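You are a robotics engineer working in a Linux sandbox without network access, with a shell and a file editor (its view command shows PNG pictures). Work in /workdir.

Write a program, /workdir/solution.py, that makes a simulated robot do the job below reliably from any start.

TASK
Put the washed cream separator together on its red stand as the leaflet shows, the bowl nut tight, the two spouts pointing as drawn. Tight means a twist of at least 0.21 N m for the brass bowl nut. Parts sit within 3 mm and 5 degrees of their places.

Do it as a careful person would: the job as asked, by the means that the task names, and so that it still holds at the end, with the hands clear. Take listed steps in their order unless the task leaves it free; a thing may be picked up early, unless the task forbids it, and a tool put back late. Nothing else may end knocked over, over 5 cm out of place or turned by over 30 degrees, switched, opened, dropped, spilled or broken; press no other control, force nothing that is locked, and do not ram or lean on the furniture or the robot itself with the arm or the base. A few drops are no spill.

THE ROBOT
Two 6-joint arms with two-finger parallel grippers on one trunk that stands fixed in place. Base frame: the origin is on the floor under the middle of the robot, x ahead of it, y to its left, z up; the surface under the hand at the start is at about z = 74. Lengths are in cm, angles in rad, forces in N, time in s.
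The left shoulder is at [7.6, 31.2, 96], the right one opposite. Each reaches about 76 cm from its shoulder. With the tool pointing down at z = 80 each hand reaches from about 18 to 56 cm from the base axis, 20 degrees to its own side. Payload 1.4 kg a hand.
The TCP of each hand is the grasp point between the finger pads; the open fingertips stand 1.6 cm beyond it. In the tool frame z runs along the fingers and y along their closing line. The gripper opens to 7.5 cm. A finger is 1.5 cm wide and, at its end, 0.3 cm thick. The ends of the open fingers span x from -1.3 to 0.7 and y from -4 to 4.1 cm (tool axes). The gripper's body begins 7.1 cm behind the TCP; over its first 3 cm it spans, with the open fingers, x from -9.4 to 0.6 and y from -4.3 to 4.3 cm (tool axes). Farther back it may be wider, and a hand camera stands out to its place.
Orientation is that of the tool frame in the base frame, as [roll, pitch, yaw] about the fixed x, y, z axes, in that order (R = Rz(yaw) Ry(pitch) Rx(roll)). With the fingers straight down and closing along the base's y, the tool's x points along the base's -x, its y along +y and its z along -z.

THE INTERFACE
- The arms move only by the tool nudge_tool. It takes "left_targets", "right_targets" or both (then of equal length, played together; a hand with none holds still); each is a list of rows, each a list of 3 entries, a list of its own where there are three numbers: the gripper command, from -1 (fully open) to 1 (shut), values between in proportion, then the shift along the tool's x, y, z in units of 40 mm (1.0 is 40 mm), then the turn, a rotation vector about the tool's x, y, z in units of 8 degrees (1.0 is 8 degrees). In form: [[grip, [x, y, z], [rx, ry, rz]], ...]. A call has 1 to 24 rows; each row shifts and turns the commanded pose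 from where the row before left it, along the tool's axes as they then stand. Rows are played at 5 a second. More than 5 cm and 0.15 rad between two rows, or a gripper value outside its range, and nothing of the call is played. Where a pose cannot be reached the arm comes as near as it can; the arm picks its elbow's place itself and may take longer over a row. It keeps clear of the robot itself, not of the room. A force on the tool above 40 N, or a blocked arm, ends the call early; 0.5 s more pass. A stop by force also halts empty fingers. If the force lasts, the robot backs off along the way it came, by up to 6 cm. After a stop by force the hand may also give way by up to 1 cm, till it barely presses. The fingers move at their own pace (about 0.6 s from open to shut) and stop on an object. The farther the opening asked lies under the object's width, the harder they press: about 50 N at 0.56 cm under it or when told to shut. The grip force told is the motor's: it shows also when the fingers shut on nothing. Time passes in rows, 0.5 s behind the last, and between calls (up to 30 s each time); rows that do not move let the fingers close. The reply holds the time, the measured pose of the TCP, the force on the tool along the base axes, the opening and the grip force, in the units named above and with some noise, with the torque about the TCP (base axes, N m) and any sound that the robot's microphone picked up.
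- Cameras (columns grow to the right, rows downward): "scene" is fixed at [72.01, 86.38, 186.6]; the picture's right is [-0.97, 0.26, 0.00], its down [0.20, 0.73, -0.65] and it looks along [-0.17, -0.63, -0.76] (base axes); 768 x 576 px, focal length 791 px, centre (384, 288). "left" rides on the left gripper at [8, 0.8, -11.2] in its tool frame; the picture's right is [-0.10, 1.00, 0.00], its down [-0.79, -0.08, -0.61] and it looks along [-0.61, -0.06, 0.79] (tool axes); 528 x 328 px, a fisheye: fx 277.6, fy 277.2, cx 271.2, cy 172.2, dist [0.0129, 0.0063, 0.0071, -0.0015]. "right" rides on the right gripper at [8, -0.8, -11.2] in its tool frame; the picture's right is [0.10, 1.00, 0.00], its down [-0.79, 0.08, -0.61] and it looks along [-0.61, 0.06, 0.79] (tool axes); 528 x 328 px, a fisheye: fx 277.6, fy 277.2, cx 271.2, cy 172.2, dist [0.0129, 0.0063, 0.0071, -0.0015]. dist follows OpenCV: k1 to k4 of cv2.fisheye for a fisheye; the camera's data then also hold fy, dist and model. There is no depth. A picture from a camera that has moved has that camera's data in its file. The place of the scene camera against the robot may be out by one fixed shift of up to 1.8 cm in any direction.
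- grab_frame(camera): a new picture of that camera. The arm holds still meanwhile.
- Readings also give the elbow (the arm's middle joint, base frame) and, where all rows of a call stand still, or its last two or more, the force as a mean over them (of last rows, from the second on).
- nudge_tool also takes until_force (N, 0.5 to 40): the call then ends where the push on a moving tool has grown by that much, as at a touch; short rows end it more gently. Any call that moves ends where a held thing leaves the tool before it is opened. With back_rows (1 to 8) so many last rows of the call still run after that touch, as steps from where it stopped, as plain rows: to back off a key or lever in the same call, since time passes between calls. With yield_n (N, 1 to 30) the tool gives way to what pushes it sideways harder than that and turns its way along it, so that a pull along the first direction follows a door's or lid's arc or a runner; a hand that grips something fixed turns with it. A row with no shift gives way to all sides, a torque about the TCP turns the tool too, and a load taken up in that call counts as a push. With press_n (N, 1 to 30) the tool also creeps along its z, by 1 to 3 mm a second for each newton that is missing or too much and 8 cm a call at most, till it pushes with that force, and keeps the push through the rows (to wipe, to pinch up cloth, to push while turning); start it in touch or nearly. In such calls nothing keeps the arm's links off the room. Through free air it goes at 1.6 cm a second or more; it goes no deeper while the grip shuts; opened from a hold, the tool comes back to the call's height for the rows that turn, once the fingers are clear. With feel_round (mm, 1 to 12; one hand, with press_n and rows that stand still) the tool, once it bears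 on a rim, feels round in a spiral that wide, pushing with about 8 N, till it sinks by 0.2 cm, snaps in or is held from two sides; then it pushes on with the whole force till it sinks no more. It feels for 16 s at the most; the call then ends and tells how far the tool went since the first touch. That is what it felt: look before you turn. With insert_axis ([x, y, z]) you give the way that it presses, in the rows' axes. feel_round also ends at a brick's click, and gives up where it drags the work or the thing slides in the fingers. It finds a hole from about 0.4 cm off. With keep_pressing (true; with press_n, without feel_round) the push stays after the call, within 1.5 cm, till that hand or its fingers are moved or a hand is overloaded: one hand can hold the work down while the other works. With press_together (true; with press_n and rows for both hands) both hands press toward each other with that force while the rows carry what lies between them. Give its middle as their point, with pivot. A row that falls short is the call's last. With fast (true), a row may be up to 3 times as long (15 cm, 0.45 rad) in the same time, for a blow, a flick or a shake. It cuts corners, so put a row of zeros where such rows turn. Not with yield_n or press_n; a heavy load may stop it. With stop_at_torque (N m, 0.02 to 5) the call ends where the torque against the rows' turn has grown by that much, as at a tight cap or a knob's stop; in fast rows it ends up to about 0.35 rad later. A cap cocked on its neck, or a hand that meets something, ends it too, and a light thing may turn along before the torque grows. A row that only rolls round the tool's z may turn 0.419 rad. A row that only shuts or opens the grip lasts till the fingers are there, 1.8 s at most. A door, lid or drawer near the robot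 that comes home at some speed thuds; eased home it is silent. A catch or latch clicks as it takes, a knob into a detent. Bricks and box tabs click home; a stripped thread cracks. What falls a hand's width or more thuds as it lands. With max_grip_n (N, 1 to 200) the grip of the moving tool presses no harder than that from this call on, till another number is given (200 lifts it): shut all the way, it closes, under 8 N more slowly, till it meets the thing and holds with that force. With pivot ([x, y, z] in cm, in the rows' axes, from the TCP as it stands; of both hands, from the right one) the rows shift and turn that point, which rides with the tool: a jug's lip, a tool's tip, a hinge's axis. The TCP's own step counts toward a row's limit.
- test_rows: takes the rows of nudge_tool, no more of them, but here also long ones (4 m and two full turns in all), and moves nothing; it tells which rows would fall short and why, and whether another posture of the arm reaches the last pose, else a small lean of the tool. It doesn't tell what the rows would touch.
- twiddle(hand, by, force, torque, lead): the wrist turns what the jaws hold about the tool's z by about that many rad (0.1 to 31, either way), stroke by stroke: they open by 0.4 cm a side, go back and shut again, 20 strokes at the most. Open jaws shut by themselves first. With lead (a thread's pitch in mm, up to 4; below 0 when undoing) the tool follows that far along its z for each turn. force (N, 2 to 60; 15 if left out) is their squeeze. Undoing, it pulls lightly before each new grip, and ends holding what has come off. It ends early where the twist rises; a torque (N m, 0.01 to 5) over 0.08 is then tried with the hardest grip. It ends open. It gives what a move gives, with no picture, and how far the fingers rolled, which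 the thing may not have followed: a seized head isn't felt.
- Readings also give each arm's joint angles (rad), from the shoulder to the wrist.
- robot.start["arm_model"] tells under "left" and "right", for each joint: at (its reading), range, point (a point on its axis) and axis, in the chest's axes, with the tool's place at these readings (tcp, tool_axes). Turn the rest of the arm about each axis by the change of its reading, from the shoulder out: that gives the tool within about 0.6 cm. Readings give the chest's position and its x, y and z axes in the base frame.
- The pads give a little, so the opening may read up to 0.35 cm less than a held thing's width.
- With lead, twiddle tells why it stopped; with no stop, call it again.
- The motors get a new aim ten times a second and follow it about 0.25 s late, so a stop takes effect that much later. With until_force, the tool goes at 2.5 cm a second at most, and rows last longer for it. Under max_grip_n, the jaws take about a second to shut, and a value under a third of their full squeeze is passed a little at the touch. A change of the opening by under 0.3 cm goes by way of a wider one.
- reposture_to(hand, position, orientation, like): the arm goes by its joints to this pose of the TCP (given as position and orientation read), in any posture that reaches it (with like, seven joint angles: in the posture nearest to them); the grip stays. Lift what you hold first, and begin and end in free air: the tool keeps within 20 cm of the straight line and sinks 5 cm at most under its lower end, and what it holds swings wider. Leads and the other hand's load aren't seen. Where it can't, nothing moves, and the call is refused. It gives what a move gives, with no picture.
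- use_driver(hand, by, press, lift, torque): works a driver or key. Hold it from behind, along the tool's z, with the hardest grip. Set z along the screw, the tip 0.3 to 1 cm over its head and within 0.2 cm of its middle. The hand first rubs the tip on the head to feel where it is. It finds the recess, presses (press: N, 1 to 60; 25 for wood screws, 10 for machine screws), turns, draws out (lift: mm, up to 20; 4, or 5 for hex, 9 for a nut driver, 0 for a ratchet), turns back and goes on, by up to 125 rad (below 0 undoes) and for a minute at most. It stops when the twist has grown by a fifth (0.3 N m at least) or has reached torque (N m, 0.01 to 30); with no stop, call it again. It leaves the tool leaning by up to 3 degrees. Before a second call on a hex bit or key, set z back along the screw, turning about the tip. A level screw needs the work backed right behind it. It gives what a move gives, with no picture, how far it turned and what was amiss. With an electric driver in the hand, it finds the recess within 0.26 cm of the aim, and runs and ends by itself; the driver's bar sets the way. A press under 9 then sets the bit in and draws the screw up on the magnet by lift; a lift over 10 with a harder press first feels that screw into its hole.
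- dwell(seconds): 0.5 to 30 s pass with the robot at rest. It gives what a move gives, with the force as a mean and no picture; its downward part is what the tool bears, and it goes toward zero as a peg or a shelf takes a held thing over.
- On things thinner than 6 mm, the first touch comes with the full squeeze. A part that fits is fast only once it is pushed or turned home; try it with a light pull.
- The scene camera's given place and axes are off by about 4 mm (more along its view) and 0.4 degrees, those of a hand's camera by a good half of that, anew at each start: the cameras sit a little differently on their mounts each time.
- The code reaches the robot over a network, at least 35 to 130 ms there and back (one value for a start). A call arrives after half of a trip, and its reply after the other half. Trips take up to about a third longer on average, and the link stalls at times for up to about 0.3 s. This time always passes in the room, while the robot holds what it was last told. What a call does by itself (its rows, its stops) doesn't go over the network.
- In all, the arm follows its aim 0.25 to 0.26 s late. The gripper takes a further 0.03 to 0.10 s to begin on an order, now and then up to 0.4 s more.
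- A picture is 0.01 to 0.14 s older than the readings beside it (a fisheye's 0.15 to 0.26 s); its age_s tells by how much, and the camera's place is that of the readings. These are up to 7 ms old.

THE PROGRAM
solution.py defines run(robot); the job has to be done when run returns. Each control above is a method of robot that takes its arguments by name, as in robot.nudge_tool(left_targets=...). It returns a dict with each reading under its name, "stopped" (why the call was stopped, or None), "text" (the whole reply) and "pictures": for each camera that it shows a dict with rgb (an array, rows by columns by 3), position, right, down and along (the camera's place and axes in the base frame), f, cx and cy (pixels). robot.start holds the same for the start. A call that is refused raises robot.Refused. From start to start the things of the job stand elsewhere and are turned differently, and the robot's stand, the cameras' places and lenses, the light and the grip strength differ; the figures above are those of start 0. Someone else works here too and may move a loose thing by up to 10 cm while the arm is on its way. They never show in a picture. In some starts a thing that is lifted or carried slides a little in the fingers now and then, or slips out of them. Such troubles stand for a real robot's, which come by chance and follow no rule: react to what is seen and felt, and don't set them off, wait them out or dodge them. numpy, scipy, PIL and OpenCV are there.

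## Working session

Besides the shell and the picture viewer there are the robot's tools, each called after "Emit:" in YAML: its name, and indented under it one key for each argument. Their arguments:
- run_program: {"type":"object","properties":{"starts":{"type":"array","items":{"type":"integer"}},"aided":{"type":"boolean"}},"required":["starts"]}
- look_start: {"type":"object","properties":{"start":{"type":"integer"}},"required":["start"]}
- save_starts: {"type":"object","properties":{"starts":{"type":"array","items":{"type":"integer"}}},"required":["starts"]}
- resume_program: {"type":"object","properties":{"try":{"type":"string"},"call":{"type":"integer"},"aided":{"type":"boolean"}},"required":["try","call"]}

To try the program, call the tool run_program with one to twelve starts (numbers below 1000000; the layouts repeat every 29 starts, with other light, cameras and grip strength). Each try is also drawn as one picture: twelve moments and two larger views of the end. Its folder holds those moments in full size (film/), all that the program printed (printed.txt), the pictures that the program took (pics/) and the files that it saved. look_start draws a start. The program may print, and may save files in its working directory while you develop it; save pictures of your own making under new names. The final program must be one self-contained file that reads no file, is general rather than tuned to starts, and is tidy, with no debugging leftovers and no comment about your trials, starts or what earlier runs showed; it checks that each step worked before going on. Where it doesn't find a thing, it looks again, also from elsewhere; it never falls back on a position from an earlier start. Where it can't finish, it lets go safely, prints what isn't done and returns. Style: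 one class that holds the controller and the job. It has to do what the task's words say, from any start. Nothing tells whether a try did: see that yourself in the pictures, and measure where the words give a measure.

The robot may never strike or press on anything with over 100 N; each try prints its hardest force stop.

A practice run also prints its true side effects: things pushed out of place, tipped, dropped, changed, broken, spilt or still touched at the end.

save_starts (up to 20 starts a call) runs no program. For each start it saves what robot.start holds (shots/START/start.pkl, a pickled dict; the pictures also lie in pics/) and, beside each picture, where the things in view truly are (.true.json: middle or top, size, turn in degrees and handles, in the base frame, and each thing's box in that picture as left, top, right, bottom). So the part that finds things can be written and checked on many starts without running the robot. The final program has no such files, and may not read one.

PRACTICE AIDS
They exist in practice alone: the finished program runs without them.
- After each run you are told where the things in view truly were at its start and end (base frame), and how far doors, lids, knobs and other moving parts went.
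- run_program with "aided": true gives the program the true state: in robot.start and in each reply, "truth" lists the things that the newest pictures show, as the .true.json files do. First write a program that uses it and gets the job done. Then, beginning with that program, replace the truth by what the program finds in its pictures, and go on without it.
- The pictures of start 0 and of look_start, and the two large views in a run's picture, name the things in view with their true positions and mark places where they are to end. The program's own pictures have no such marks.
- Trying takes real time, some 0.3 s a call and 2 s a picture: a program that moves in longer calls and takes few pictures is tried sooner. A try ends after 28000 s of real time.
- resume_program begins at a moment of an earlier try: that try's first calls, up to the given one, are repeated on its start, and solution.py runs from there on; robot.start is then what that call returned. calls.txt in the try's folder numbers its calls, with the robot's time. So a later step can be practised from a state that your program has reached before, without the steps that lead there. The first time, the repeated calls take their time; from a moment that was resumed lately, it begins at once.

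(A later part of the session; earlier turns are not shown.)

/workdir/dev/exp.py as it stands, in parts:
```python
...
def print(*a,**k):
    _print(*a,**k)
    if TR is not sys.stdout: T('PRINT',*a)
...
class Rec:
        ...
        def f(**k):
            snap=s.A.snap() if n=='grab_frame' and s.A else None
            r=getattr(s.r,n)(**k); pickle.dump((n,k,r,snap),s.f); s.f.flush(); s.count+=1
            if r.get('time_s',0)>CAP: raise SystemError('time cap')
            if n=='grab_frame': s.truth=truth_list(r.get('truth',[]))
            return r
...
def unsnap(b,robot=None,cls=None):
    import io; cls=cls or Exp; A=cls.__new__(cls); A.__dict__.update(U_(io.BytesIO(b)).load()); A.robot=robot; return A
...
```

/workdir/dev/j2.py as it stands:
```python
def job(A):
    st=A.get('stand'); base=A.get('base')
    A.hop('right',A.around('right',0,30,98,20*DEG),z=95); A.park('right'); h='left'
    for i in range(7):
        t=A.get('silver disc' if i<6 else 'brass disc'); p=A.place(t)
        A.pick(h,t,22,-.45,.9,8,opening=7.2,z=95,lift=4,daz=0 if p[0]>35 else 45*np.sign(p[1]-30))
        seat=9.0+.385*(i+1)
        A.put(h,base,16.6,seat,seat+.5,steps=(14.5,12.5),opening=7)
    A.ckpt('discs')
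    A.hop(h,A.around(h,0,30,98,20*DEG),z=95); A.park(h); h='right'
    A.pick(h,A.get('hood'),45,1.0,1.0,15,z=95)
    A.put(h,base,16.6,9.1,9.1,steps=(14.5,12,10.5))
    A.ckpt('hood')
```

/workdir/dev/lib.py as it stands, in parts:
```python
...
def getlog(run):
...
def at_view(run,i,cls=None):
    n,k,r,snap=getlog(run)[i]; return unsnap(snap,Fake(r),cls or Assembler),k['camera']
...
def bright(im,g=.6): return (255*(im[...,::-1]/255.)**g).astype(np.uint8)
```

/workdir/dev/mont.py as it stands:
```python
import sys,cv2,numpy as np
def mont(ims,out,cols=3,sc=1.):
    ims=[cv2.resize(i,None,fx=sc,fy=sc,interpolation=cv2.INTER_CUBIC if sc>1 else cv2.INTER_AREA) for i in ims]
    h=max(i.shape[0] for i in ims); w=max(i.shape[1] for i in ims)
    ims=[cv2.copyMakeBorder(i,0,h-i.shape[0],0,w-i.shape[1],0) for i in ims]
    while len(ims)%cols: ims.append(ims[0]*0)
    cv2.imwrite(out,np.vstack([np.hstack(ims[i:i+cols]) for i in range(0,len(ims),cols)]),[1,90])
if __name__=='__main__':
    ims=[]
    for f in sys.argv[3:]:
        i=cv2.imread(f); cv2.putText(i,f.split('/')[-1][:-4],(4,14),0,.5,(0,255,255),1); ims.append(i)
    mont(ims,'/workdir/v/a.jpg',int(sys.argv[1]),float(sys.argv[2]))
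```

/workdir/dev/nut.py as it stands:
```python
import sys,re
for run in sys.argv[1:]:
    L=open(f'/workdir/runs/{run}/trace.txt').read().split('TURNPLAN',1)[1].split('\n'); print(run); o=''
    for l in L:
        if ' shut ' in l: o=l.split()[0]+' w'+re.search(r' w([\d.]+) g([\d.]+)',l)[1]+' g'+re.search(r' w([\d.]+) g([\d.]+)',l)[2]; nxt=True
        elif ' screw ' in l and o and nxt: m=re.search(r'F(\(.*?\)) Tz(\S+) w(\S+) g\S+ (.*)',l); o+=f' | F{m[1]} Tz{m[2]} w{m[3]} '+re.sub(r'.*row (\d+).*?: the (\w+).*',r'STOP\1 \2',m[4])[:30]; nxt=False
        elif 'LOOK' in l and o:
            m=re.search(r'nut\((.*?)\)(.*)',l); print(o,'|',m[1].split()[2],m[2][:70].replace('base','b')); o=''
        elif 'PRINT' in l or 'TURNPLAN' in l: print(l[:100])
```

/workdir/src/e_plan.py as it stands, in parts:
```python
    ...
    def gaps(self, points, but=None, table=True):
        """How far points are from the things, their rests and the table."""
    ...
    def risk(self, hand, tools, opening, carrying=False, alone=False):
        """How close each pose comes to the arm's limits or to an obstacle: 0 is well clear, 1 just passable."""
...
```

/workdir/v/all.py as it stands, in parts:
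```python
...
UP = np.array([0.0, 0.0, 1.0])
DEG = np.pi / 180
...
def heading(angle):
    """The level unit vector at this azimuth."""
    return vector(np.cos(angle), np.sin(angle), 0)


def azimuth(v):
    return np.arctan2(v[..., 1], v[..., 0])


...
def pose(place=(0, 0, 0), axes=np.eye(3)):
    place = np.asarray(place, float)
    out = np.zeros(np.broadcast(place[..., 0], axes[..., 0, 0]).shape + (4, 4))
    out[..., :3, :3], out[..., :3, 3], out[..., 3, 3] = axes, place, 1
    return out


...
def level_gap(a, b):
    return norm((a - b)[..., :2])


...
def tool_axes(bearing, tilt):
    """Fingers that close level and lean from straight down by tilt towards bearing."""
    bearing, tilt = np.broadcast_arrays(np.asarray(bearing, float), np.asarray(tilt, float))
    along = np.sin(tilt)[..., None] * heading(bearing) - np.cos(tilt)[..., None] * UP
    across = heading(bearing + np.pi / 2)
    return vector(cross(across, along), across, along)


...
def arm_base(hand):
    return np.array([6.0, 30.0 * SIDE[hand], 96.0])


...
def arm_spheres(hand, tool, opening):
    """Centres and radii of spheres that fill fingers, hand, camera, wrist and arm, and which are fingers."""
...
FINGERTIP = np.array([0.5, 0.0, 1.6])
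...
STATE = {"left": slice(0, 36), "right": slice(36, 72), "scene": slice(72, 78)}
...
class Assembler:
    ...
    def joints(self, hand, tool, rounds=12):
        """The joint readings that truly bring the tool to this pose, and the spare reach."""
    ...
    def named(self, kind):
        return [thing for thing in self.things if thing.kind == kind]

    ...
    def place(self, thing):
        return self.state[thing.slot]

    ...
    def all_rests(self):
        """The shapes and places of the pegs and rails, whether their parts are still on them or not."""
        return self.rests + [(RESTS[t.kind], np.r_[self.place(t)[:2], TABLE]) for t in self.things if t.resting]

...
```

```bash
cd /workdir/runs; sed -n '/STEP nut/,$p' 036_start18/trace.txt | grep -v "route risk" | cut -c1-235 | head -90
```

```text
STEP nut t 524
PLAN nut right cost 0.00 tilt 30 askew 5 floor 0.4 (-0.6 -0.0 2.1) 0.1s
PLAN nut right cost 0.00 tilt 30 askew 5 floor 0.4 (-0.6 -0.0 2.1) 0.1s
PICK nut lift 2.50
321   r travel (32.9 -48.7 78.9) miss (0.20 0.07 -0.22) (1.1 -0.3 0.6) F(-0 1 1) Tz-0.04/-0.02 w4.38 g0.1 
322 LOOK right ok 6 lost [] True 0.67 nut(33.48 -49.05 74.00) base(43.1 -38.9 81.8) t0 y-148.0
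323   r pick (32.9 -48.7 77.3) miss (0.05 0.02 0.01) (-0.5 -0.3 0.0) F(-2 2 3) Tz-0.04/0.03 w4.38 g0.1 
324   r pick (32.9 -48.7 76.1) miss (-0.06 0.02 -0.06) (0.1 0.1 -0.4) F(-0 0 2) Tz-0.01/0.0 w4.38 g0.0 
325   r shut F(-0 0 -0) Tz0.01/0.02 w2.92 g17.4 
326   r pick (33.0 -48.8 78.6) miss (0.09 -0.24 0.06) (-0.2 -0.1 -0.2) F(0 -0 -4) Tz0.02/-0.01 w2.92 g17.1 
327 LOOK right ok 7 lost [] True 0.64 nut(33.61 -49.01 76.31) lean0.7 base(43.1 -38.9 81.8) t0 y-148.0
328   r travel (42.6 -39.3 94.8) miss (0.15 -0.25 -0.10) (0.6 -0.9 0.1) F(0 -1 2) Tz-0.01/0.02 w2.92 g17.3 
329 LOOK right ok 7 lost [] True 0.63 nut(43.39 -39.25 92.73) lean0.4 base(43.1 -38.9 81.8) t0 y-148.0
330   r lower (42.6 -39.3 93.3) miss (0.06 0.11 -0.01) (0.1 -0.1 0.4) F(0 1 0) Tz-0.03/-0.02 w2.92 g17.0 
331 LOOK right ok 7 lost [] True 0.60 nut(43.42 -39.62 91.09) lean0.2 base(43.1 -38.9 81.8) t0 y-148.0
332   r settle (42.6 -39.3 93.2) miss (-0.01 0.05 0.09) (0.0 0.2 0.0) F(1 0 1) Tz0.0/-0.04 w2.92 g16.8 
333   r settle (42.6 -39.3 93.2) miss (-0.02 -0.05 0.08) (0.1 0.3 -0.1) F(1 0 0) Tz0.02/-0.03 w2.92 g17.1 
334   r settle (42.6 -39.3 93.2) miss (-0.17 0.04 -0.13) (0.1 0.3 -0.1) F(-4 1 -3) Tz-0.01/-0.02 w2.92 g17.4 
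335   r settle (42.6 -39.3 93.2) miss (0.10 -0.02 0.12) (-0.1 -0.5 -0.0) F(4 -1 1) Tz0.01/0.03 w2.92 g17.3 
336   r lower (42.6 -39.3 92.5) miss (0.03 -0.06 -0.17) (-0.1 -0.2 -0.1) F(-1 0 1) Tz0.01/0.01 w2.92 g16.9 
337   r lower (42.6 -39.3 92.1) miss (-0.33 0.07 -0.19) (0.2 0.8 -0.0) F(-0 1 2) Tz-0.03/0.0 w2.92 g16.7 
338 LOOK right ok 7 lost [] True 0.60 nut(43.83 -39.69 90.13) lean1.7 base(43.1 -38.9 81.8) t0 y-148.0
LOWER nut True (0, 0)
339   r open F(1 -2 1) Tz0.01/0.01 w4.42 g0.1 
340 LOOK right ok 8 lost [] True 0.60 nut(43.66 -39.56 89.88) base(43.1 -38.9 81.8) t0 y-148.0
MISFIT nut 0.46 (0.15 0.03 -0.11) lean (0.6) nut(43.66 -39.56 89.88) base(43.1 -38.9 81.8) t0 y-148.0
341   r leave (42.9 -39.4 94.4) miss (0.09 0.05 0.27) (-0.0 -0.1 0.1) F(0 0 -2) Tz0.01/-0.03 w4.42 g0.0 
CK 11 341
TURNPLAN cost 96.8 turner left tilt 78 from 12 by 20 | hold tilt 75 askew 34 back 0.4 0.2s
342   r travel (37.6 -41.7 84.3) miss (0.12 0.05 -0.09) (0.7 -0.7 0.5) F(-1 0 3) Tz-0.03/0.02 w7.48 g0.1 
343 LOOK right ok 5 lost [] None - nut(43.48 -39.51 90.00) base(43.1 -38.9 81.8) t0 y-148.0
344   r steady_bowl (39.9 -40.8 83.7) miss (0.03 -0.11 -0.05) (-0.1 0.2 -0.3) F(-2 -0 3) Tz0.0/0.0 w7.48 g0.1 
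345 LOOK right ok 5 lost [] None - nut(43.48 -39.50 90.00) base(43.1 -38.9 81.8) t0 y-148.0
346   r steady_bowl (43.1 -39.6 82.8) miss (0.02 0.04 0.06) (-0.1 0.2 -0.2) F(-3 -0 3) Tz0.03/-0.01 w7.48 g0.1 
347   r shut F(-1 -0 -0) Tz0.03/0.03 w6.75 g59.1 
351   l travel (41.8 -36.1 93.8) miss (0.07 -0.15 -0.40) (0.6 0.0 -0.3) F(-2 3 2) Tz0.07/-0.03 w4.43 g0.0 
352 LOOK left ok 1 lost [] True 0.43 nut(43.54 -39.69 89.97) base(43.2 -38.9 81.8) t0 y-148.0
353   l screw (43.3 -39.4 91.2) miss (1.18 -2.45 -2.11) (4.0 1.5 -0.2) F(-4 8 7) Tz-0.04/0.07 w4.39 g0.1 
354 LOOK left ok 2 lost [] True 0.54 nut(43.57 -39.76 90.08) base(43.2 -38.9 81.8) t0 y-148.0
355   l settle (43.3 -39.4 91.3) miss (1.18 -2.30 -2.02) (5.1 1.8 0.1) F(1 1 11) Tz-0.22/0.18 w4.39 g0.1 
356   l shut F(-1 -4 9) Tz0.05/0.12 w0.0 g45.4 
PRINT Trying again: the fingers missed the nut.
357   l open F(0 11 11) Tz-0.64/0.58 w5.96 g0.0 
358   l release_bowl (43.3 -36.2 96.1) miss (0.19 -0.40 0.26) (-0.2 -0.2 0.2) F(5 -8 -1) Tz-0.02/0.09 w6.0 g0.0 
361   l travel (17.0 53.6 100.0) miss (-0.10 -0.18 -0.08) (-0.3 0.2 0.1) F(-2 -3 -2) Tz0.02/0.03 w7.52 g0.1 
363   r open F(1 -1 2) Tz-0.02/0.03 w7.47 g0.1 
364   r release_bowl (37.7 -42.0 84.3) miss (-0.09 0.03 -0.06) (0.1 0.0 0.1) F(2 -1 -4) Tz-0.07/0.03 w7.47 g0.1 
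365 LOOK right ok 5 lost [] None - nut(43.60 -39.74 90.07) base(43.1 -38.9 81.8) t0 y-148.0
TURNPLAN cost 102.9 turner left tilt 78 from 12 by 20 | hold tilt 75 askew 35 back 0.4 0.2s
366   r travel (37.8 -41.9 84.3) miss (0.12 -0.07 -0.17) (0.7 -0.4 0.2) F(2 -0 -3) Tz0.02/0.02 w7.47 g0.0 
367 LOOK right ok 5 lost [] None - nut(43.59 -39.74 90.07) base(43.1 -38.9 81.8) t0 y-148.0
368   r steady_bowl (40.0 -41.0 83.7) miss (0.03 0.08 0.04) (0.3 0.0 -0.1) F(-1 1 -3) Tz0.01/0.03 w7.47 g0.1 
369 LOOK right ok 4 lost ['chamber0.25'] None - nut(43.59 -39.74 90.07) base(43.1 -38.9 81.8) t0 y-148.0
370   r settle (40.0 -41.0 83.7) miss (0.00 -0.04 0.02) (-0.1 -0.3 0.1) F(-0 -2 0) Tz0.05/0.03 w7.47 g0.0 
371   r steady_bowl (43.2 -39.9 82.8) miss (-0.00 -0.01 0.04) (-0.2 -0.2 -0.2) F(0 0 2) Tz0.03/0.02 w7.47 g0.1 
372   r shut F(1 -0 0) Tz0.07/0.05 w6.75 g59.2 
376   l travel (41.8 -36.1 93.8) miss (-0.01 -0.06 -0.30) (0.2 -0.0 -0.2) F(-4 7 -0) Tz0.02/0.01 w4.39 g0.0 
377 LOOK left ok 2 lost [] True 0.45 nut(43.63 -39.83 90.10) base(43.2 -38.9 81.8) t0 y-147.0
378   l screw (43.4 -39.5 91.4) miss (1.15 -2.52 -2.10) (4.5 1.6 -0.2) F(-4 8 6) Tz-0.11/0.1 w4.4 g0.0 
379 LOOK left ok 2 lost [] True 0.51 nut(43.62 -39.83 90.06) base(43.2 -38.9 81.8) t0 y-147.0
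380   l settle (43.4 -39.5 91.3) miss (1.26 -2.34 -1.99) (4.9 1.6 -0.1) F(-3 7 10) Tz-0.14/0.16 w4.4 g0.0 
381   l shut F(-3 2 10) Tz0.1/-0.01 w0.02 g45.0 
PRINT Trying again: the fingers missed the nut.
382   l open F(5 3 12) Tz-0.61/0.5 w5.96 g0.0 
383   l release_bowl (43.2 -36.3 96.2) miss (0.16 -0.36 0.12) (-0.2 -0.1 0.2) F(-2 4 -1) Tz0.03/0.07 w6.04 g0.1 
386   l travel (17.0 53.6 100.0) miss (-0.20 -0.03 -0.05) (-0.1 0.1 -0.1) F(-1 -3 -2) Tz0.06/0.03 w7.48 g0.1 
388   r open F(0 -1 -3) Tz0.02/0.03 w7.52 g0.0 
389   r release_bowl (37.8 -42.0 84.3) miss (-0.05 -0.01 0.07) (0.2 -0.2 0.8) F(2 -0 -3) Tz-0.04/0.03 w7.52 g0.0 
390 LOOK right ok 5 lost [] None - nut(43.65 -39.82 90.06) base(43.1 -38.9 81.8) t0 y-147.0
TURNPLAN cost 104.3 turner left tilt 78 from 12 by 20 | hold tilt 75 askew 35 back 0.4 0.2s
391   r travel (37.8 -41.9 84.3) miss (0.07 0.02 -0.08) (0.7 -0.2 0.4) F(3 -0 -3) Tz-0.04/-0.02 w7.52 g0.1 
392 LOOK right ok 5 lost [] None - nut(43.65 -39.81 90.06) base(43.1 -38.9 81.8) t0 y-147.0
393   r steady_bowl (40.1 -41.1 83.7) miss (0.08 -0.07 -0.01) (-0.1 -0.2 -0.4) F(-1 0 2) Tz0.03/0.03 w7.52 g0.0 
394 LOOK right ok 5 lost [] None - nut(43.64 -39.82 90.06) base(43.1 -38.9 81.8) t0 y-147.0
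395   r settle (40.1 -41.1 83.7) miss (0.01 0.06 -0.01) (0.3 -0.1 0.0) F(-2 -1 2) Tz0.06/-0.01 w7.52 g0.1 
396   r steady_bowl (43.3 -40.0 82.8) miss (-0.01 -0.06 -0.02) (-0.1 0.3 0.0) F(-2 -0 3) Tz0.06/0.04 w7.52 g0.0 
397   r shut F(-0 0 0) Tz-0.02/0.02 w6.72 g59.1 
402   l travel (41.8 -36.1 93.8) miss (-0.27 -0.20 -0.06) (-0.0 -0.3 -0.3) F(-4 6 0) Tz0.06/0.05 w4.41 g0.0 
403 LOOK left ok 3 lost [] True 0.45 nut(43.72 -39.92 90.09) base(43.2 -38.9 81.8) t0 y-147.0
404   l screw (43.4 -39.6 91.3) miss (1.25 -2.56 -2.15) (4.4 2.0 -0.1) F(-3 7 7) Tz-0.14/0.25 w4.38 g0.1 
405 LOOK left ok 1 lost ['hood0.26'] True 0.49 nut(43.69 -40.08 90.06) base(43.2 -38.9 81.8) t0 y-147.0
406   l settle (43.4 -39.8 91.3) miss (1.17 -2.62 -2.01) (5.3 1.6 -0.2) F(2 -2 9) Tz-0.27/0.17 w4.38 g0.1 
407   l shut F(-1 -2 10) Tz0.04/-0.03 w0.0 g42.0 
PRINT Trying again: the fingers missed the nut.
408   l open F(2 9 15) Tz-1.23/1.01 w5.87 g0.0 
409   l release_bowl (43.4 -36.1 96.2) miss (-0.07 -0.52 0.77) (-0.8 -0.2 -0.0) F(1 0 -2) Tz0.04/0.12 w5.96 g0.2 
412   l travel (17.0 53.6 100.0) miss (-0.43 -0.17 -0.03) (-0.5 0.3 -0.0) F(-0 -2 -2) Tz0.0/0.04 w7.47 g0.0 
414   r open F(0 -0 -2) Tz0.01/0.06 w7.48 g0.0 
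415   r release_bowl (37.9 -42.2 84.5) miss (-0.16 -0.02 -0.33) (0.2 0.4 -0.1) F(3 -0 -3) Tz-0.05/0.04 w7.48 g0.1 
416 LOOK right ok 5 lost [] None - nut(43.72 -39.98 90.06) base(43.1 -38.9 81.8) t0 y-147.0
```

```bash
cd /workdir/runs; sed -n '/STEP tank/,$p' 036_start46/trace.txt | grep "^STEP\|^PLAN\|^PICK\|^MISFIT\|^LOWER\|^OFF\|PRINT\|^END plug\|^END tank" | cut -c1-200 | head -70
```

```text
STEP tank t 1203
PLAN tank right cost 14.82 tilt 68 askew -27 floor 6.2 (-2.7 -7.6 7.3) 0.2s
PLAN tank right cost 14.82 tilt 68 askew -27 floor 6.2 (-2.7 -7.6 7.3) 0.2s
PICK tank lift 2.50
LOWER tank True (0, 0)
MISFIT tank 0.21 (-0.14 -0.20 -0.08) lean (0.7 0.3) tank(53.26 1.56 93.32) TRUE(-0.36 1.34 0.08) tilt0
OFF 0.25 tank(53.26 1.56 93.32) TRUE(-0.36 1.34 0.08) tilt0 stand (53.41 1.76 74.00)
PLAN tank left cost 0.03 tilt 46 askew -9 floor 6.2 (-0.2 -8.3 7.7) 0.1s
PICK tank lift 0.25
MISFIT tank 0.35 (0.00 -0.01 -0.05) lean (0.1 0.1) tank(53.39 1.76 93.35) TRUE(-0.49 1.14 0.05) tilt0
OFF 0.01 tank(53.39 1.76 93.35) TRUE(-0.49 1.14 0.05) tilt0 stand (53.39 1.76 74.00)
STEP plug t 1308
PLAN plug left cost 1.61 tilt 60 askew 1 floor 7.7 (-0.5 -0.0 8.9) 0.1s
PLAN plug left cost 1.61 tilt 60 askew 1 floor 7.7 (-0.5 -0.0 8.9) 0.1s
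PICK plug lift 3.70
LOWER plug True (0, 0)
MISFIT plug 2.27 (-0.22 0.02 0.08) lean (0.4 8.2) plug(53.16 1.83 94.48) TRUE(-0.46 1.27 -0.08) tilt0
PLAN plug left cost 1.61 tilt 60 askew 1 floor 7.7 (-0.5 -0.0 8.9) 0.1s
PICK plug lift 9.50
LOWER plug True (0, 0)
MISFIT plug 1.38 (-0.28 -0.10 0.09) lean (0.3 4.9) plug(53.08 1.74 94.48) TRUE(-0.48 1.26 -0.08) tilt0
PLAN plug left cost 1.61 tilt 60 askew 1 floor 7.7 (-0.5 -0.0 8.9) 0.1s
PICK plug lift 9.50
LOWER plug True (0, 0)
MISFIT plug 2.14 (-0.36 -0.10 0.09) lean (0.7 7.7) plug(52.99 1.76 94.49) TRUE(-0.29 1.14 -0.09) tilt0
PLAN plug left cost 1.61 tilt 58 askew 1 floor 7.7 (-0.5 -0.0 9.0) 0.0s
PICK plug lift 9.50
LOWER plug True (0, 0)
MISFIT plug 0.94 (-0.31 -0.16 0.11) lean (1.6 3.0) plug(53.02 1.72 94.50) TRUE(-0.32 1.18 -0.10) tilt0
STEP tank t 1508
OFF 0.37 tank(52.99 1.76 93.43) TRUE(-0.39 1.14 -0.03) tilt0 stand (53.34 1.89 73.99)
PLAN tank left cost 0.03 tilt 46 askew -9 floor 6.2 (-0.2 -8.3 7.7) 0.1s
PICK tank lift 0.25
MISFIT tank 0.24 (-0.10 0.07 -0.01) lean (0.2 0.2) tank(53.23 1.97 93.38) TRUE(-0.33 1.03 0.02) tilt0
OFF 0.12 tank(53.23 1.97 93.38) TRUE(-0.33 1.03 0.02) tilt0 stand (53.33 1.90 73.99)
STEP plug t 1534
MISFIT plug 1.75 (-0.06 0.02 0.01) lean (5.3 3.4) plug(53.26 1.90 94.40) TRUE(-0.66 0.80 -0.10) tilt6
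STEP tank t 1538
OFF 0.10 tank(53.23 1.90 93.40) TRUE(-0.33 1.10 0.00) tilt0 stand (53.33 1.88 73.99)
STEP plug t 1538
OFF 0.17 chamber(53.27 2.04 90.38) TRUE(-0.47 0.96 0.02) tilt0 stand (53.33 1.88 73.99)
OFF 0.13 yellow spout(53.21 1.94 86.99) yaw-90.0±1.6 TRUE(-0.41 1.01 0.01) tilt0 yaw-90.0 stand (53.33 1.88 73.99)
OFF 0.06 tank(53.26 1.91 93.38) TRUE(-0.36 1.09 0.02) tilt0 stand (53.31 1.88 73.99)
OFF 0.02 white spout(53.33 1.89 81.01) yaw91.5±4.2 TRUE(-0.43 1.06 -0.01) tilt0 yaw90.0 stand (53.31 1.88 73.99)
PRINT The cream separator is put together.
END tank(53.25 1.88 93.38) TRUE(-0.35 1.12 0.02) tilt0 (-0.06 0.01 19.39)
END plug(53.19 1.89 94.20) TRUE(-0.59 0.81 0.10) tilt6 (-0.13 0.02 20.21)
PRINT calls 982 real 3251 cpu 71 MB 360
```

```bash
cd /workdir/runs; grep "^MISFIT plug\|^END plug" 028_*/trace.txt 030_*/trace.txt 036_*/trace.txt | sed 's/trace.txt://; s/plug([^)]*)//' | cut -c1-150; grep -ln "hood" ../dev/[jk]*.py ../dev/nut.py; grep -n '"plug"\|"hood"\|"stand"\|"base"\|"nut"\|"tank"' ../src/b_vision.py | head -12; sed -n 24,56p ../src/b_vision.py
```

```text
028_start0/MISFIT plug 0.25 (0.05 0.11 0.05) lean (0.9 0.1)  TRUE(-0.26 0.12 -0.04) tilt0
028_start0/END  TRUE(-0.27 0.07 -0.09) tilt0 (0.06 0.16 20.50)
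028_start12/MISFIT plug 1.70 (0.25 -0.21 -0.17) lean (6.1)  TRUE(1.93 -0.26 0.26) tilt9
028_start12/MISFIT plug 0.33 (-0.11 0.12 0.10) lean (0.9)  TRUE(0.32 0.28 -0.11) tilt0
028_start12/MISFIT plug 1.90 (-0.10 0.01 0.12) lean (5.2 4.5)  TRUE(0.62 0.58 -0.23) tilt5
028_start12/MISFIT plug 0.60 (0.06 -0.01 0.14) lean (2.1)  TRUE(0.47 0.17 -0.15) tilt0
028_start12/END  TRUE(0.44 0.18 -0.15) tilt0 (0.08 -0.01 20.55)
028_start13/END  TRUE(0.24 -0.16 -0.11) tilt0 (-5.54 12.35 1.49)
028_start16/MISFIT plug 0.49 (0.07 -0.03 0.15) lean (0.5 0.6)  TRUE(0.33 0.10 -0.15) tilt1
028_start16/END  TRUE(0.20 0.23 -0.17) tilt0 (0.09 -0.04 20.56)
028_start2/MISFIT plug 1.04 (0.22 -0.22 0.09) lean (3.8)  TRUE(0.28 0.21 -0.10) tilt0
028_start2/MISFIT plug 0.75 (0.29 -0.28 0.22) lean (0.3)  TRUE(0.23 0.27 -0.23) tilt0
028_start2/MISFIT plug 1.00 (0.01 -0.11 0.30) lean (0.1)  TRUE(0.30 -0.07 -0.31) tilt0
028_start2/END  TRUE(0.24 -0.05 -0.19) tilt0 (0.07 -0.14 20.58)
028_start21/MISFIT plug 1.06 (0.08 -0.05 0.09) lean (3.8)  TRUE(-0.03 -1.05 -0.10) tilt0
028_start21/MISFIT plug 0.82 (0.11 -0.05 0.12) lean (2.8 0.8)  TRUE(-0.07 -1.05 -0.13) tilt0
028_start21/END  TRUE(-0.04 -1.04 -0.13) tilt0 (0.08 -0.05 20.53)
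028_start26/END  (2.71 14.29 1.50)
028_start28/MISFIT plug 0.69 (0.03 0.13 0.12) lean (2.3 0.8)  TRUE(0.40 -0.10 -0.14) tilt0
028_start28/END  TRUE(0.38 -0.11 -0.12) tilt0 (0.05 0.14 20.50)
028_start3/MISFIT plug 2.06 (0.04 -0.02 0.06) lean (0.8 7.4)  TRUE(-0.00 0.30 -0.07) tilt0
028_start3/MISFIT plug 0.59 (0.17 -0.21 0.07) lean (1.6 1.4)  TRUE(-0.04 0.20 -0.08) tilt0
028_start3/MISFIT plug 0.40 (-0.05 -0.11 -0.01) lean (0.7 1.2)  TRUE(-0.04 0.29 0.01) tilt0
028_start3/END  TRUE(-0.08 0.25 -0.05) tilt0 (-0.02 -0.07 20.44)
028_start4/MISFIT plug 0.35 (-0.04 0.11 0.10) lean (1.1 0.6)  TRUE(-0.14 -0.23 -0.12) tilt0
028_start4/END  TRUE(-0.19 -0.26 -0.14) tilt0 (-0.01 0.12 20.52)
028_start6/MISFIT plug 0.30 (0.19 -0.24 0.01) lean (0.6 0.9)  TRUE(0.29 0.12 -0.02) tilt0
028_start6/MISFIT plug 0.15 (-0.08 0.10 0.02) lean (0.3 0.4)  TRUE(0.16 -0.13 -0.03) tilt0
028_start6/END  TRUE(0.19 -0.07 -0.02) tilt0 (-0.11 0.04 20.41)
028_start7/MISFIT plug 0.33 (0.04 0.02 -0.04) lean (1.2)  TRUE(0.15 0.06 0.04) tilt0
028_start7/END  TRUE(0.08 -0.01 -0.06) tilt0 (0.10 0.08 20.45)
030_start1/MISFIT plug 0.52 (0.04 -0.15 0.16) lean (0.5 0.5)  TRUE(0.46 -0.06 -0.14) tilt0
030_start1/END  TRUE(0.42 -0.11 -0.08) tilt0 (0.08 -0.09 20.49)
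030_start10/MISFIT plug 0.35 (-0.15 0.00 0.09) lean (0.4 1.2)  TRUE(0.03 -0.14 -0.09) tilt0
030_start10/END  TRUE(0.04 -0.13 -0.11) tilt0 (-0.16 -0.01 20.52)
030_start11/MISFIT plug 0.49 (0.08 -0.19 0.15) lean (0.6)  TRUE(-0.07 -0.08 -0.15) tilt1
030_start11/MISFIT plug 0.44 (-0.02 -0.18 0.01) lean (1.3 0.9)  TRUE(-0.04 0.08 -0.01) tilt0
030_start11/END  TRUE(-0.03 0.05 -0.09) tilt0 (-0.03 -0.16 20.49)
030_start13/END  TRUE(0.29 -0.21 -0.11) tilt0 (-5.49 12.35 1.47)
030_start14/MISFIT plug 0.30 (-0.01 -0.15 0.04) lean (1.1)  TRUE(0.51 0.38 -0.04) tilt0
030_start14/END  TRUE(0.45 0.35 -0.04) tilt0 (0.06 -0.12 20.44)
030_start15/MISFIT plug 0.34 (-0.09 0.06 0.10) lean (0.3 0.7)  TRUE(0.28 -0.37 -0.10) tilt0
030_start15/END  TRUE(0.31 -0.38 -0.10) tilt0 (-0.11 0.06 20.50)
030_start17/MISFIT plug 0.67 (0.27 -0.16 0.11) lean (2.3 0.5)  TRUE(-0.88 0.80 -0.11) tilt0
030_start17/MISFIT plug 2.28 (-0.12 -0.19 0.09) lean (6.4 5.2)  TRUE(-0.58 1.15 -0.20) tilt6
030_start17/MISFIT plug 0.81 (-0.03 -0.25 0.14) lean (2.9)  TRUE(-0.88 0.91 -0.15) tilt0
030_start17/END  TRUE(-0.89 0.91 -0.12) tilt0 (-0.01 -0.25 20.51)
030_start19/MISFIT plug 0.51 (-0.04 -0.24 0.04) lean (0.6 1.7)  TRUE(0.16 0.54 -0.05) tilt0
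030_start19/MISFIT plug 1.91 (-0.02 0.05 -0.02) lean (5.6 4.0)  TRUE(0.03 0.07 -0.10) tilt6
030_start19/MISFIT plug 0.60 (0.03 -0.03 -0.01) lean (0.3 2.1)  TRUE(0.06 0.37 -0.01) tilt0
030_start19/END  TRUE(0.09 0.33 -0.02) tilt0 (0.00 0.01 20.41)
030_start26/MISFIT plug 0.32 (0.03 0.05 0.05) lean (1.1)  TRUE(-0.19 0.29 -0.04) tilt0
030_start26/END  TRUE(-0.20 0.31 -0.00) tilt0 (0.04 0.03 20.41)
030_start5/MISFIT plug 0.46 (0.06 -0.17 0.14) lean (0.5 1.0)  TRUE(-0.54 0.28 -0.14) tilt0
030_start5/END  TRUE(-0.59 0.25 -0.15) tilt0 (0.10 -0.14 20.55)
030_start8/MISFIT plug None (0.36 -0.69 -0.02) lean ()  TRUE(-0.46 0.60 -0.00) tilt0
030_start8/MISFIT plug 0.88 (0.30 -0.57 0.11) lean (0.7 3.1)  TRUE(-0.43 0.50 -0.13) tilt0
030_start8/MISFIT plug 0.14 (-0.05 -0.07 0.01) lean (0.5 0.1)  TRUE(-0.27 0.08 -0.03) tilt0
030_start8/END  TRUE(-0.24 0.08 -0.04) tilt0 (-0.07 -0.06 20.42)
030_start9/MISFIT plug 0.43 (-0.22 -0.06 0.10) lean (1.5 0.3)  TRUE(-0.30 -0.21 -0.10) tilt0
030_start9/MISFIT plug 1.95 (-0.22 0.12 0.18) lean (5.2 4.7)  TRUE(-0.18 -0.57 -0.28) tilt6
030_start9/MISFIT plug 0.37 (-0.22 0.12 0.11) lean (1.2 0.6)  TRUE(-0.27 -0.27 -0.11) tilt0
030_start9/END  TRUE(-0.27 -0.29 -0.11) tilt0 (-0.22 0.14 20.51)
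036_start13/MISFIT plug None (-0.24 0.30 -0.04) lean ()  TRUE(-0.58 -0.16 0.00) tilt0
036_start13/MISFIT plug 0.22 (-0.29 0.25 0.03) lean (0.6 0.5)  TRUE(-0.55 -0.10 -0.07) tilt0
036_start13/MISFIT plug 0.30 (-0.04 0.00 0.09) lean (0.8 0.5)  TRUE(-0.40 -0.14 -0.13) tilt0
036_start13/END  TRUE(-0.41 -0.09 -0.13) tilt0 (-0.03 -0.04 20.49)
036_start18/END  TRUE(-0.80 1.13 -0.05) tilt0 (3.13 14.47 1.47)
036_start20/MISFIT plug 0.53 (0.09 0.07 0.16) lean (0.7 0.4)  TRUE(0.51 0.35 -0.17) tilt0
036_start20/END  TRUE(0.47 0.41 -0.14) tilt0 (0.11 -0.00 20.52)
036_start22/MISFIT plug 0.48 (0.06 -0.16 0.02) lean (1.6 0.7)  TRUE(-0.13 0.06 -0.02) tilt0
036_start22/END  TRUE(-0.11 0.07 -0.10) tilt0 (0.05 -0.17 20.50)
036_start23/MISFIT plug 1.04 (0.05 0.05 -0.09) lean (3.2 2.0)  TRUE(0.19 -0.21 0.09) tilt0
036_start23/MISFIT plug 1.23 (0.07 0.09 -0.13) lean (4.3 0.9)  TRUE(0.28 -0.25 0.13) tilt0
036_start23/MISFIT plug 0.71 (0.11 0.08 0.02) lean (2.1 1.5)  TRUE(0.24 -0.25 -0.02) tilt0
036_start23/END  TRUE(0.27 -0.25 -0.03) tilt0 (0.08 0.08 20.43)
036_start24/MISFIT plug 0.32 (-0.13 0.13 0.09) lean (1.0 0.6)  TRUE(-0.44 -0.06 -0.11) tilt1
036_start24/END  TRUE(-0.33 -0.15 -0.08) tilt0 (-0.13 0.11 20.47)
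036_start25/MISFIT plug 0.52 (0.01 -0.00 0.16) lean (0.9 0.5)  TRUE(-0.08 0.12 -0.14) tilt0
036_start25/END  TRUE(-0.11 0.04 -0.08) tilt0 (0.02 0.05 20.49)
036_start27/MISFIT plug 0.22 (-0.05 0.08 0.05) lean (0.8)  TRUE(-0.11 -0.16 -0.05) tilt0
036_start27/END  TRUE(-0.20 -0.14 -0.02) tilt0 (0.04 0.06 20.42)
036_start46/MISFIT plug 2.27 (-0.22 0.02 0.08) lean (0.4 8.2)  TRUE(-0.46 1.27 -0.08) tilt0
036_start46/MISFIT plug 1.38 (-0.28 -0.10 0.09) lean (0.3 4.9)  TRUE(-0.48 1.26 -0.08) tilt0
036_start46/MISFIT plug 2.14 (-0.36 -0.10 0.09) lean (0.7 7.7)  TRUE(-0.29 1.14 -0.09) tilt0
036_start46/MISFIT plug 0.94 (-0.31 -0.16 0.11) lean (1.6 3.0)  TRUE(-0.32 1.18 -0.10) tilt0
036_start46/MISFIT plug 1.75 (-0.06 0.02 0.01) lean (5.3 3.4)  TRUE(-0.66 0.80 -0.10) tilt6
036_start46/END  TRUE(-0.59 0.81 0.10) tilt6 (-0.13 0.02 20.21)
036_start58/MISFIT plug 0.37 (-0.16 -0.01 0.11) lean (0.3 0.7)  TRUE(0.10 0.40 -0.09) tilt0
036_start58/END  TRUE(0.11 0.46 -0.11) tilt0 (-0.17 -0.05 20.53)
036_start60/MISFIT plug 1.10 (0.00 -0.06 -0.01) lean (3.9 0.7)  TRUE(0.68 0.19 0.00) tilt0
036_start60/MISFIT plug 1.07 (0.12 -0.18 0.02) lean (3.8 0.5)  TRUE(0.62 0.19 -0.03) tilt0
036_start60/END  TRUE(0.60 0.18 -0.08) tilt0 (0.18 -0.16 20.47)
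036_start62/MISFIT plug 0.35 (-0.07 0.06 0.11) lean (0.8)  TRUE(-0.03 -0.21 -0.10) tilt0
036_start62/END  TRUE(-0.00 -0.31 -0.10) tilt0 (-0.07 0.16 20.50)
../dev/j2.py
../dev/j4.py
26:    "stand": turned((0, 0), (6.9, 0), (6.9, .68), (6.46, .6), (5.78, 6.2), (5.74, 6.55), (5.56, 6.82), (5.26, 6.95),
29:    "base": turned((0, 0), (3.5, 0), (3.5, .83), (2.8, .82), (2.8, 1.19), (.6, 1.2), (.6, 8.26), (.41, 8.81),
35:    "hood": turned((0, 0), (3.2, 0), (3.2, 2.94), (1.69, 5.18), (1.69, 6), (.6, 6), (.6, 4), (0, 4)),
36:    "nut": turned((.62, 0), (1.39, 0), (1.39, 1.3), (.62, 1.3)),
44:    "tank": turned((0, 0), (5.2, 0), (5.2, .6), (5.7, .6), (7.35, 2.58), (7.52, 3), (8.54, 8.36), (8.25, 8.47),
47:    "plug": turned((0, 0), (.535, 0), (.535, 7.4), (1.085, 7.7), (1.085, 9.3), (.89, 9.5), (0, 9.5)),
53:         "plug": turned((0, 0), (4.6, 0), (4.6, 1.3), (1.05, 1.3), (1.05, 4.1), (0, 4.1)),
68:    ("stand", "red", 0), ("chamber", "blue", 0), ("yellow spout", "brass", 0), ("tank", "grey", 0),
69:    ("white spout", "grey", 0), ("float", "orange", 0), ("brass disc", "brass", 2.8), ("base", "grey", 0),
70:    ("hood", "grey", 0), ("silver disc", "grey", 2.8), ("holder", "grey", 0), ("ring", "black", 1.4),
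71:    ("plug", "black", 1.4), ("nut", "brass", 0))}
145:    if kind == "stand":

SHAPES = {
    "stand": turned((0, 0), (6.9, 0), (6.9, .68), (6.46, .6), (5.78, 6.2), (5.74, 6.55), (5.56, 6.82), (5.26, 6.95),
                    (4.5, 6.97), (4.51, 7.5), (3.99, 7.53), (4, 6.98), (1.4, 6.97), (1.4, 7.76), (.33, 7.76),
                    (.33, 8.5), (.24, 8.72), (0, 8.8)),
    "base": turned((0, 0), (3.5, 0), (3.5, .83), (2.8, .82), (2.8, 1.19), (.6, 1.2), (.6, 8.26), (.41, 8.81),
                   (.31, 8.81), (.31, 7), (0, 7)),
    "ring": turned((2.9, .02), (3.25, .02), (3.25, .46), (2.9, .46)),
    "holder": turned((0, 0), (2.7, 0), (1.44, 1.8), (.89, 1.8), (.88, 4.3), (.8, 4.6), (.63, 4.6), (.63, 1), (0, 1)),
    "silver disc": turned((0, 0), (2.7, 0), (1.46, 1.83), (.92, 1.83), (.92, .2), (0, .2)),
    "brass disc": turned((0, 0), (2.7, 0), (1.44, 1.8), (1.24, 1.8), (1.24, 2.8), (.94, 2.8), (.94, .2), (0, .2)),
    "hood": turned((0, 0), (3.2, 0), (3.2, 2.94), (1.69, 5.18), (1.69, 6), (.6, 6), (.6, 4), (0, 4)),
    "nut": turned((.62, 0), (1.39, 0), (1.39, 1.3), (.62, 1.3)),
    "white spout": turned((4.7, 0), (5, 0), (5, 4.55), (5.8, 4.55), (5.8, 6.6), (5.5, 6.6), (5.5, 4.8), (4.2, 4.8),
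                          (4.2, 5.45), (3.9, 5.5), (3.9, 4.5), (4.7, 4.5)),
    "yellow spout": turned((2.6, 0), (5.2, 0), (5.2, .62), (5.8, .62), (5.79, 4), (5.46, 4), (5.48, .9), (2.9, .92),
                           (2.9, 1.5), (2.6, 1.5)),
    "chamber": turned((0, 0), (5.2, 0), (5.2, .62), (5.8, .62), (5.8, 3.58), (5.46, 3.58), (5.46, 1.02), (3.1, 1.02),
                      (3.1, 1.68), (2.78, 1.58), (2.76, 1.02), (0, 1.02)),
    "float": turned((0, 0), (2.38, 0), (2.57, .17), (2.6, 1.79), (2.42, 2), (0, 2)),
    "tank": turned((0, 0), (5.2, 0), (5.2, .6), (5.7, .6), (7.35, 2.58), (7.52, 3), (8.54, 8.36), (8.25, 8.47),
                   (7.24, 3.07), (7.07, 2.69), (5.44, 1.05), (1.1, 1.05), (1.1, 2.85), (.72, 2.85), (.6, 2.6),
                   (.6, .9), (0, .9)),
    "plug": turned((0, 0), (.535, 0), (.535, 7.4), (1.085, 7.7), (1.085, 9.3), (.89, 9.5), (0, 9.5)),
}

# What some parts lie on when they are laid out: a peg of the drying board, its socket, or two rails.
PEG = turned((0, 0), (4.6, 0), (4.6, 1.3), (1.1, 1.3), (1.1, 4.3), (.7, 4.3), (.7, 5.2), (0, 5.2))
RESTS = {"silver disc": PEG, "brass disc": PEG,
         "plug": turned((0, 0), (4.6, 0), (4.6, 1.3), (1.05, 1.3), (1.05, 4.1), (0, 4.1)),
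         "ring": turned((0, 0), (4.5, 0), (4.5, 1.1), (0, 1.1))}

# A spout's pipe droops toward its mouth: points along its axis, and its radius.
```

```bash
cd /workdir/dev; grep -n "hood" j2.py j4.py | cut -c1-200; cat > z4.py <<'EOF'
from lib import *
A=unsnap(open(glob.glob('../runs/036_start18/ck_11_*')[0],'rb').read(),None,Assembler); place=A.place(A.named('base')[0]); hand='left'
print(place,level_gap(place,arm_base(hand)),A.state[STATE[hand]][:15]/np.r_[[DEG]*6,[1]*9])
b=azimuth(place-arm_base(hand))
for name,z,op,shorts in (('flange',8.3,7.5,(0,.7,1.4,2)),('hood',11.5,7.5,(-.5,0,.7,1.4)),('nut',16.6,4.4,(-.5,0,.5))):
  for short in shorts:
    ask,tilt=np.mgrid[-10:11:2.5,70:105:1].reshape(2,-1)
    tools=pose(np.r_[place[:2],74+z]-short*heading(b+ask*DEG),tool_axes(b+ask*DEG,tilt*DEG))@pose(-FINGERTIP*[0,0,1])
    r=A.risk(hand,np.array([tools,tools@pose(-5*UP)]),op,alone=True).max(0); i=r.argmin(); tool=tools[i]
    j,sp=A.joints(hand,tool,rounds=4); c,rr,f=arm_spheres(hand,tool,op); g=A.gaps(c)-rr
    print(name,short,ask[i],tilt[i],'risk %.2f'%r[i],j,'spare %.2f'%sp,'finger %.2f body %.2f'%(g[f].min(),g[~f].min()),np.flatnonzero(~f)[g[~f].argmin()]-f.sum())
print([(p[1]) for p in A.all_rests()])
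L=getlog('036_start18')
i=[i for i,x in enumerate(L) if x[0]=='grab_frame'][-1]; B=at_view('036_start18',i)[0]
p=B.place(B.named('base')[0]); print(p,level_gap(p,arm_base(hand)),B.state[STATE[hand]][:15]/np.r_[[DEG]*6,[1]*9])
print(L[351][2]['left_position'],L[351][2]['left_joint angles'],L[353][2]['left_position'],L[353][2]['left_joint angles'])
cv2.imwrite('../v/z18.png',np.vstack([cv2.resize(bright(L[i][2]['pictures']['scene']['rgb']),(1056,792)),np.hstack([bright(L[k][2]['pictures']['left']['rgb']) for k in (352,354)])]))
EOF
python z4.py
```

```text
j2.py:11:    A.pick(h,A.get('hood'),45,1.0,1.0,15,z=95)
j2.py:13:    A.ckpt('hood')
j4.py:2:    st=A.get('stand'); base=A.get('base'); h='right'; nut=A.get('nut'); hood=A.get('hood'); o='left'
j4.py:7:    G=lambda back:pose(-back*heading(azimuth(P(0)-arm_base(o))-30*DEG))@A.grasp(o,hood,65,.5,.4,daz=-30)
j4.py:16:        v=A.look(h); T=A.thing_pose(nut); print('   ',A.readings[h+'_ft_torque'][2],A.readings[o+'_ft_torque'][2],v.holding,T[:3,3],round(lean(T)/DEG,1),A.truth('base'),A.truth('hood'),A.trut
[ 43.46 -39.55  81.83] 78.99621312380978 [-0.35  1.08 -0.29  0.5  -0.28  0.2   0.   -0.    0.   -0.01 -0.    0.    0.71 -0.48 -0.3 ]
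flange 0 0.0 83.0 risk 1.73 [-1.08  1.57  0.23 -0.1   0.01 -0.02] spare -0.80 finger 0.25 body -0.57 20
flange 0.7 -2.5 82.0 risk 1.46 [-1.07  1.56  0.23 -0.08 -0.04 -0.01] spare -0.21 finger 0.25 body 0.24 20
flange 1.4 0.0 81.0 risk 1.19 [-1.08  1.47  0.4  -0.14  0.01 -0.02] spare 0.41 finger 0.25 body 0.21 20
flange 2 0.0 79.0 risk 1.01 [-1.08  1.42  0.48 -0.13  0.01 -0.02] spare 0.78 finger 0.30 body 0.56 20
hood -0.5 0.0 92.0 risk 1.61 [-1.08  1.59  0.23 -0.28  0.02 -0.01] spare -0.53 finger 0.55 body 0.36 20
hood 0 0.0 92.0 risk 1.38 [-1.08  1.59  0.23 -0.28  0.02 -0.01] spare -0.04 finger 0.55 body 0.34 20
hood 0.7 0.0 91.0 risk 1.07 [-1.08  1.47  0.45 -0.36  0.02 -0.01] spare 0.65 finger 0.65 body 0.56 20
hood 1.4 0.0 89.0 risk 0.77 [-1.08  1.4   0.56 -0.37  0.02 -0.02] spare 1.30 finger 0.85 body 1.12 20
nut -0.5 0.0 96.0 risk 1.37 [-1.08  1.52  0.23 -0.28  0.02 -0.01] spare -0.01 finger 0.80 body 4.42 20
nut 0 0.0 96.0 risk 1.14 [-1.08  1.43  0.42 -0.38  0.02 -0.01] spare 0.49 finger 0.80 body 4.48 20
nut 0.5 0.0 96.0 risk 0.92 [-1.08  1.39  0.51 -0.42  0.02 -0.01] spare 0.98 finger 0.90 body 4.48 20
[array([ 33.56, -30.27,  74.  ]), array([ 40.02, -19.74,  74.  ]), array([ 51.85, -18.93,  74.  ]), array([51.1 , -7.06, 74.  ]), array([ 57.44, -12.54,  74.  ]), array([56.68, -0.71, 74.  ]), array([63.02, -6.2 , 74.  ]), array([ 45.81, -13.28,  74.  ]), array([ 46.62, -25.1 ,  74.  ])]
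[ 43.72 -39.98  81.82] 79.49602291726201 [-0.39  0.66 -0.52  0.41 -0.37  0.29  0.    0.    0.   -0.   -0.01  0.    1.03 -0.94 -0.34]
[41.42, -35.36, 94.45] [1.129, 1.253, 0.0, 0.564, -0.019, 1.838, 0.08] [42.03, -36.41, 94.24] [1.126, 1.316, 0.0, 0.52, -0.119, 1.834, 0.079]
```

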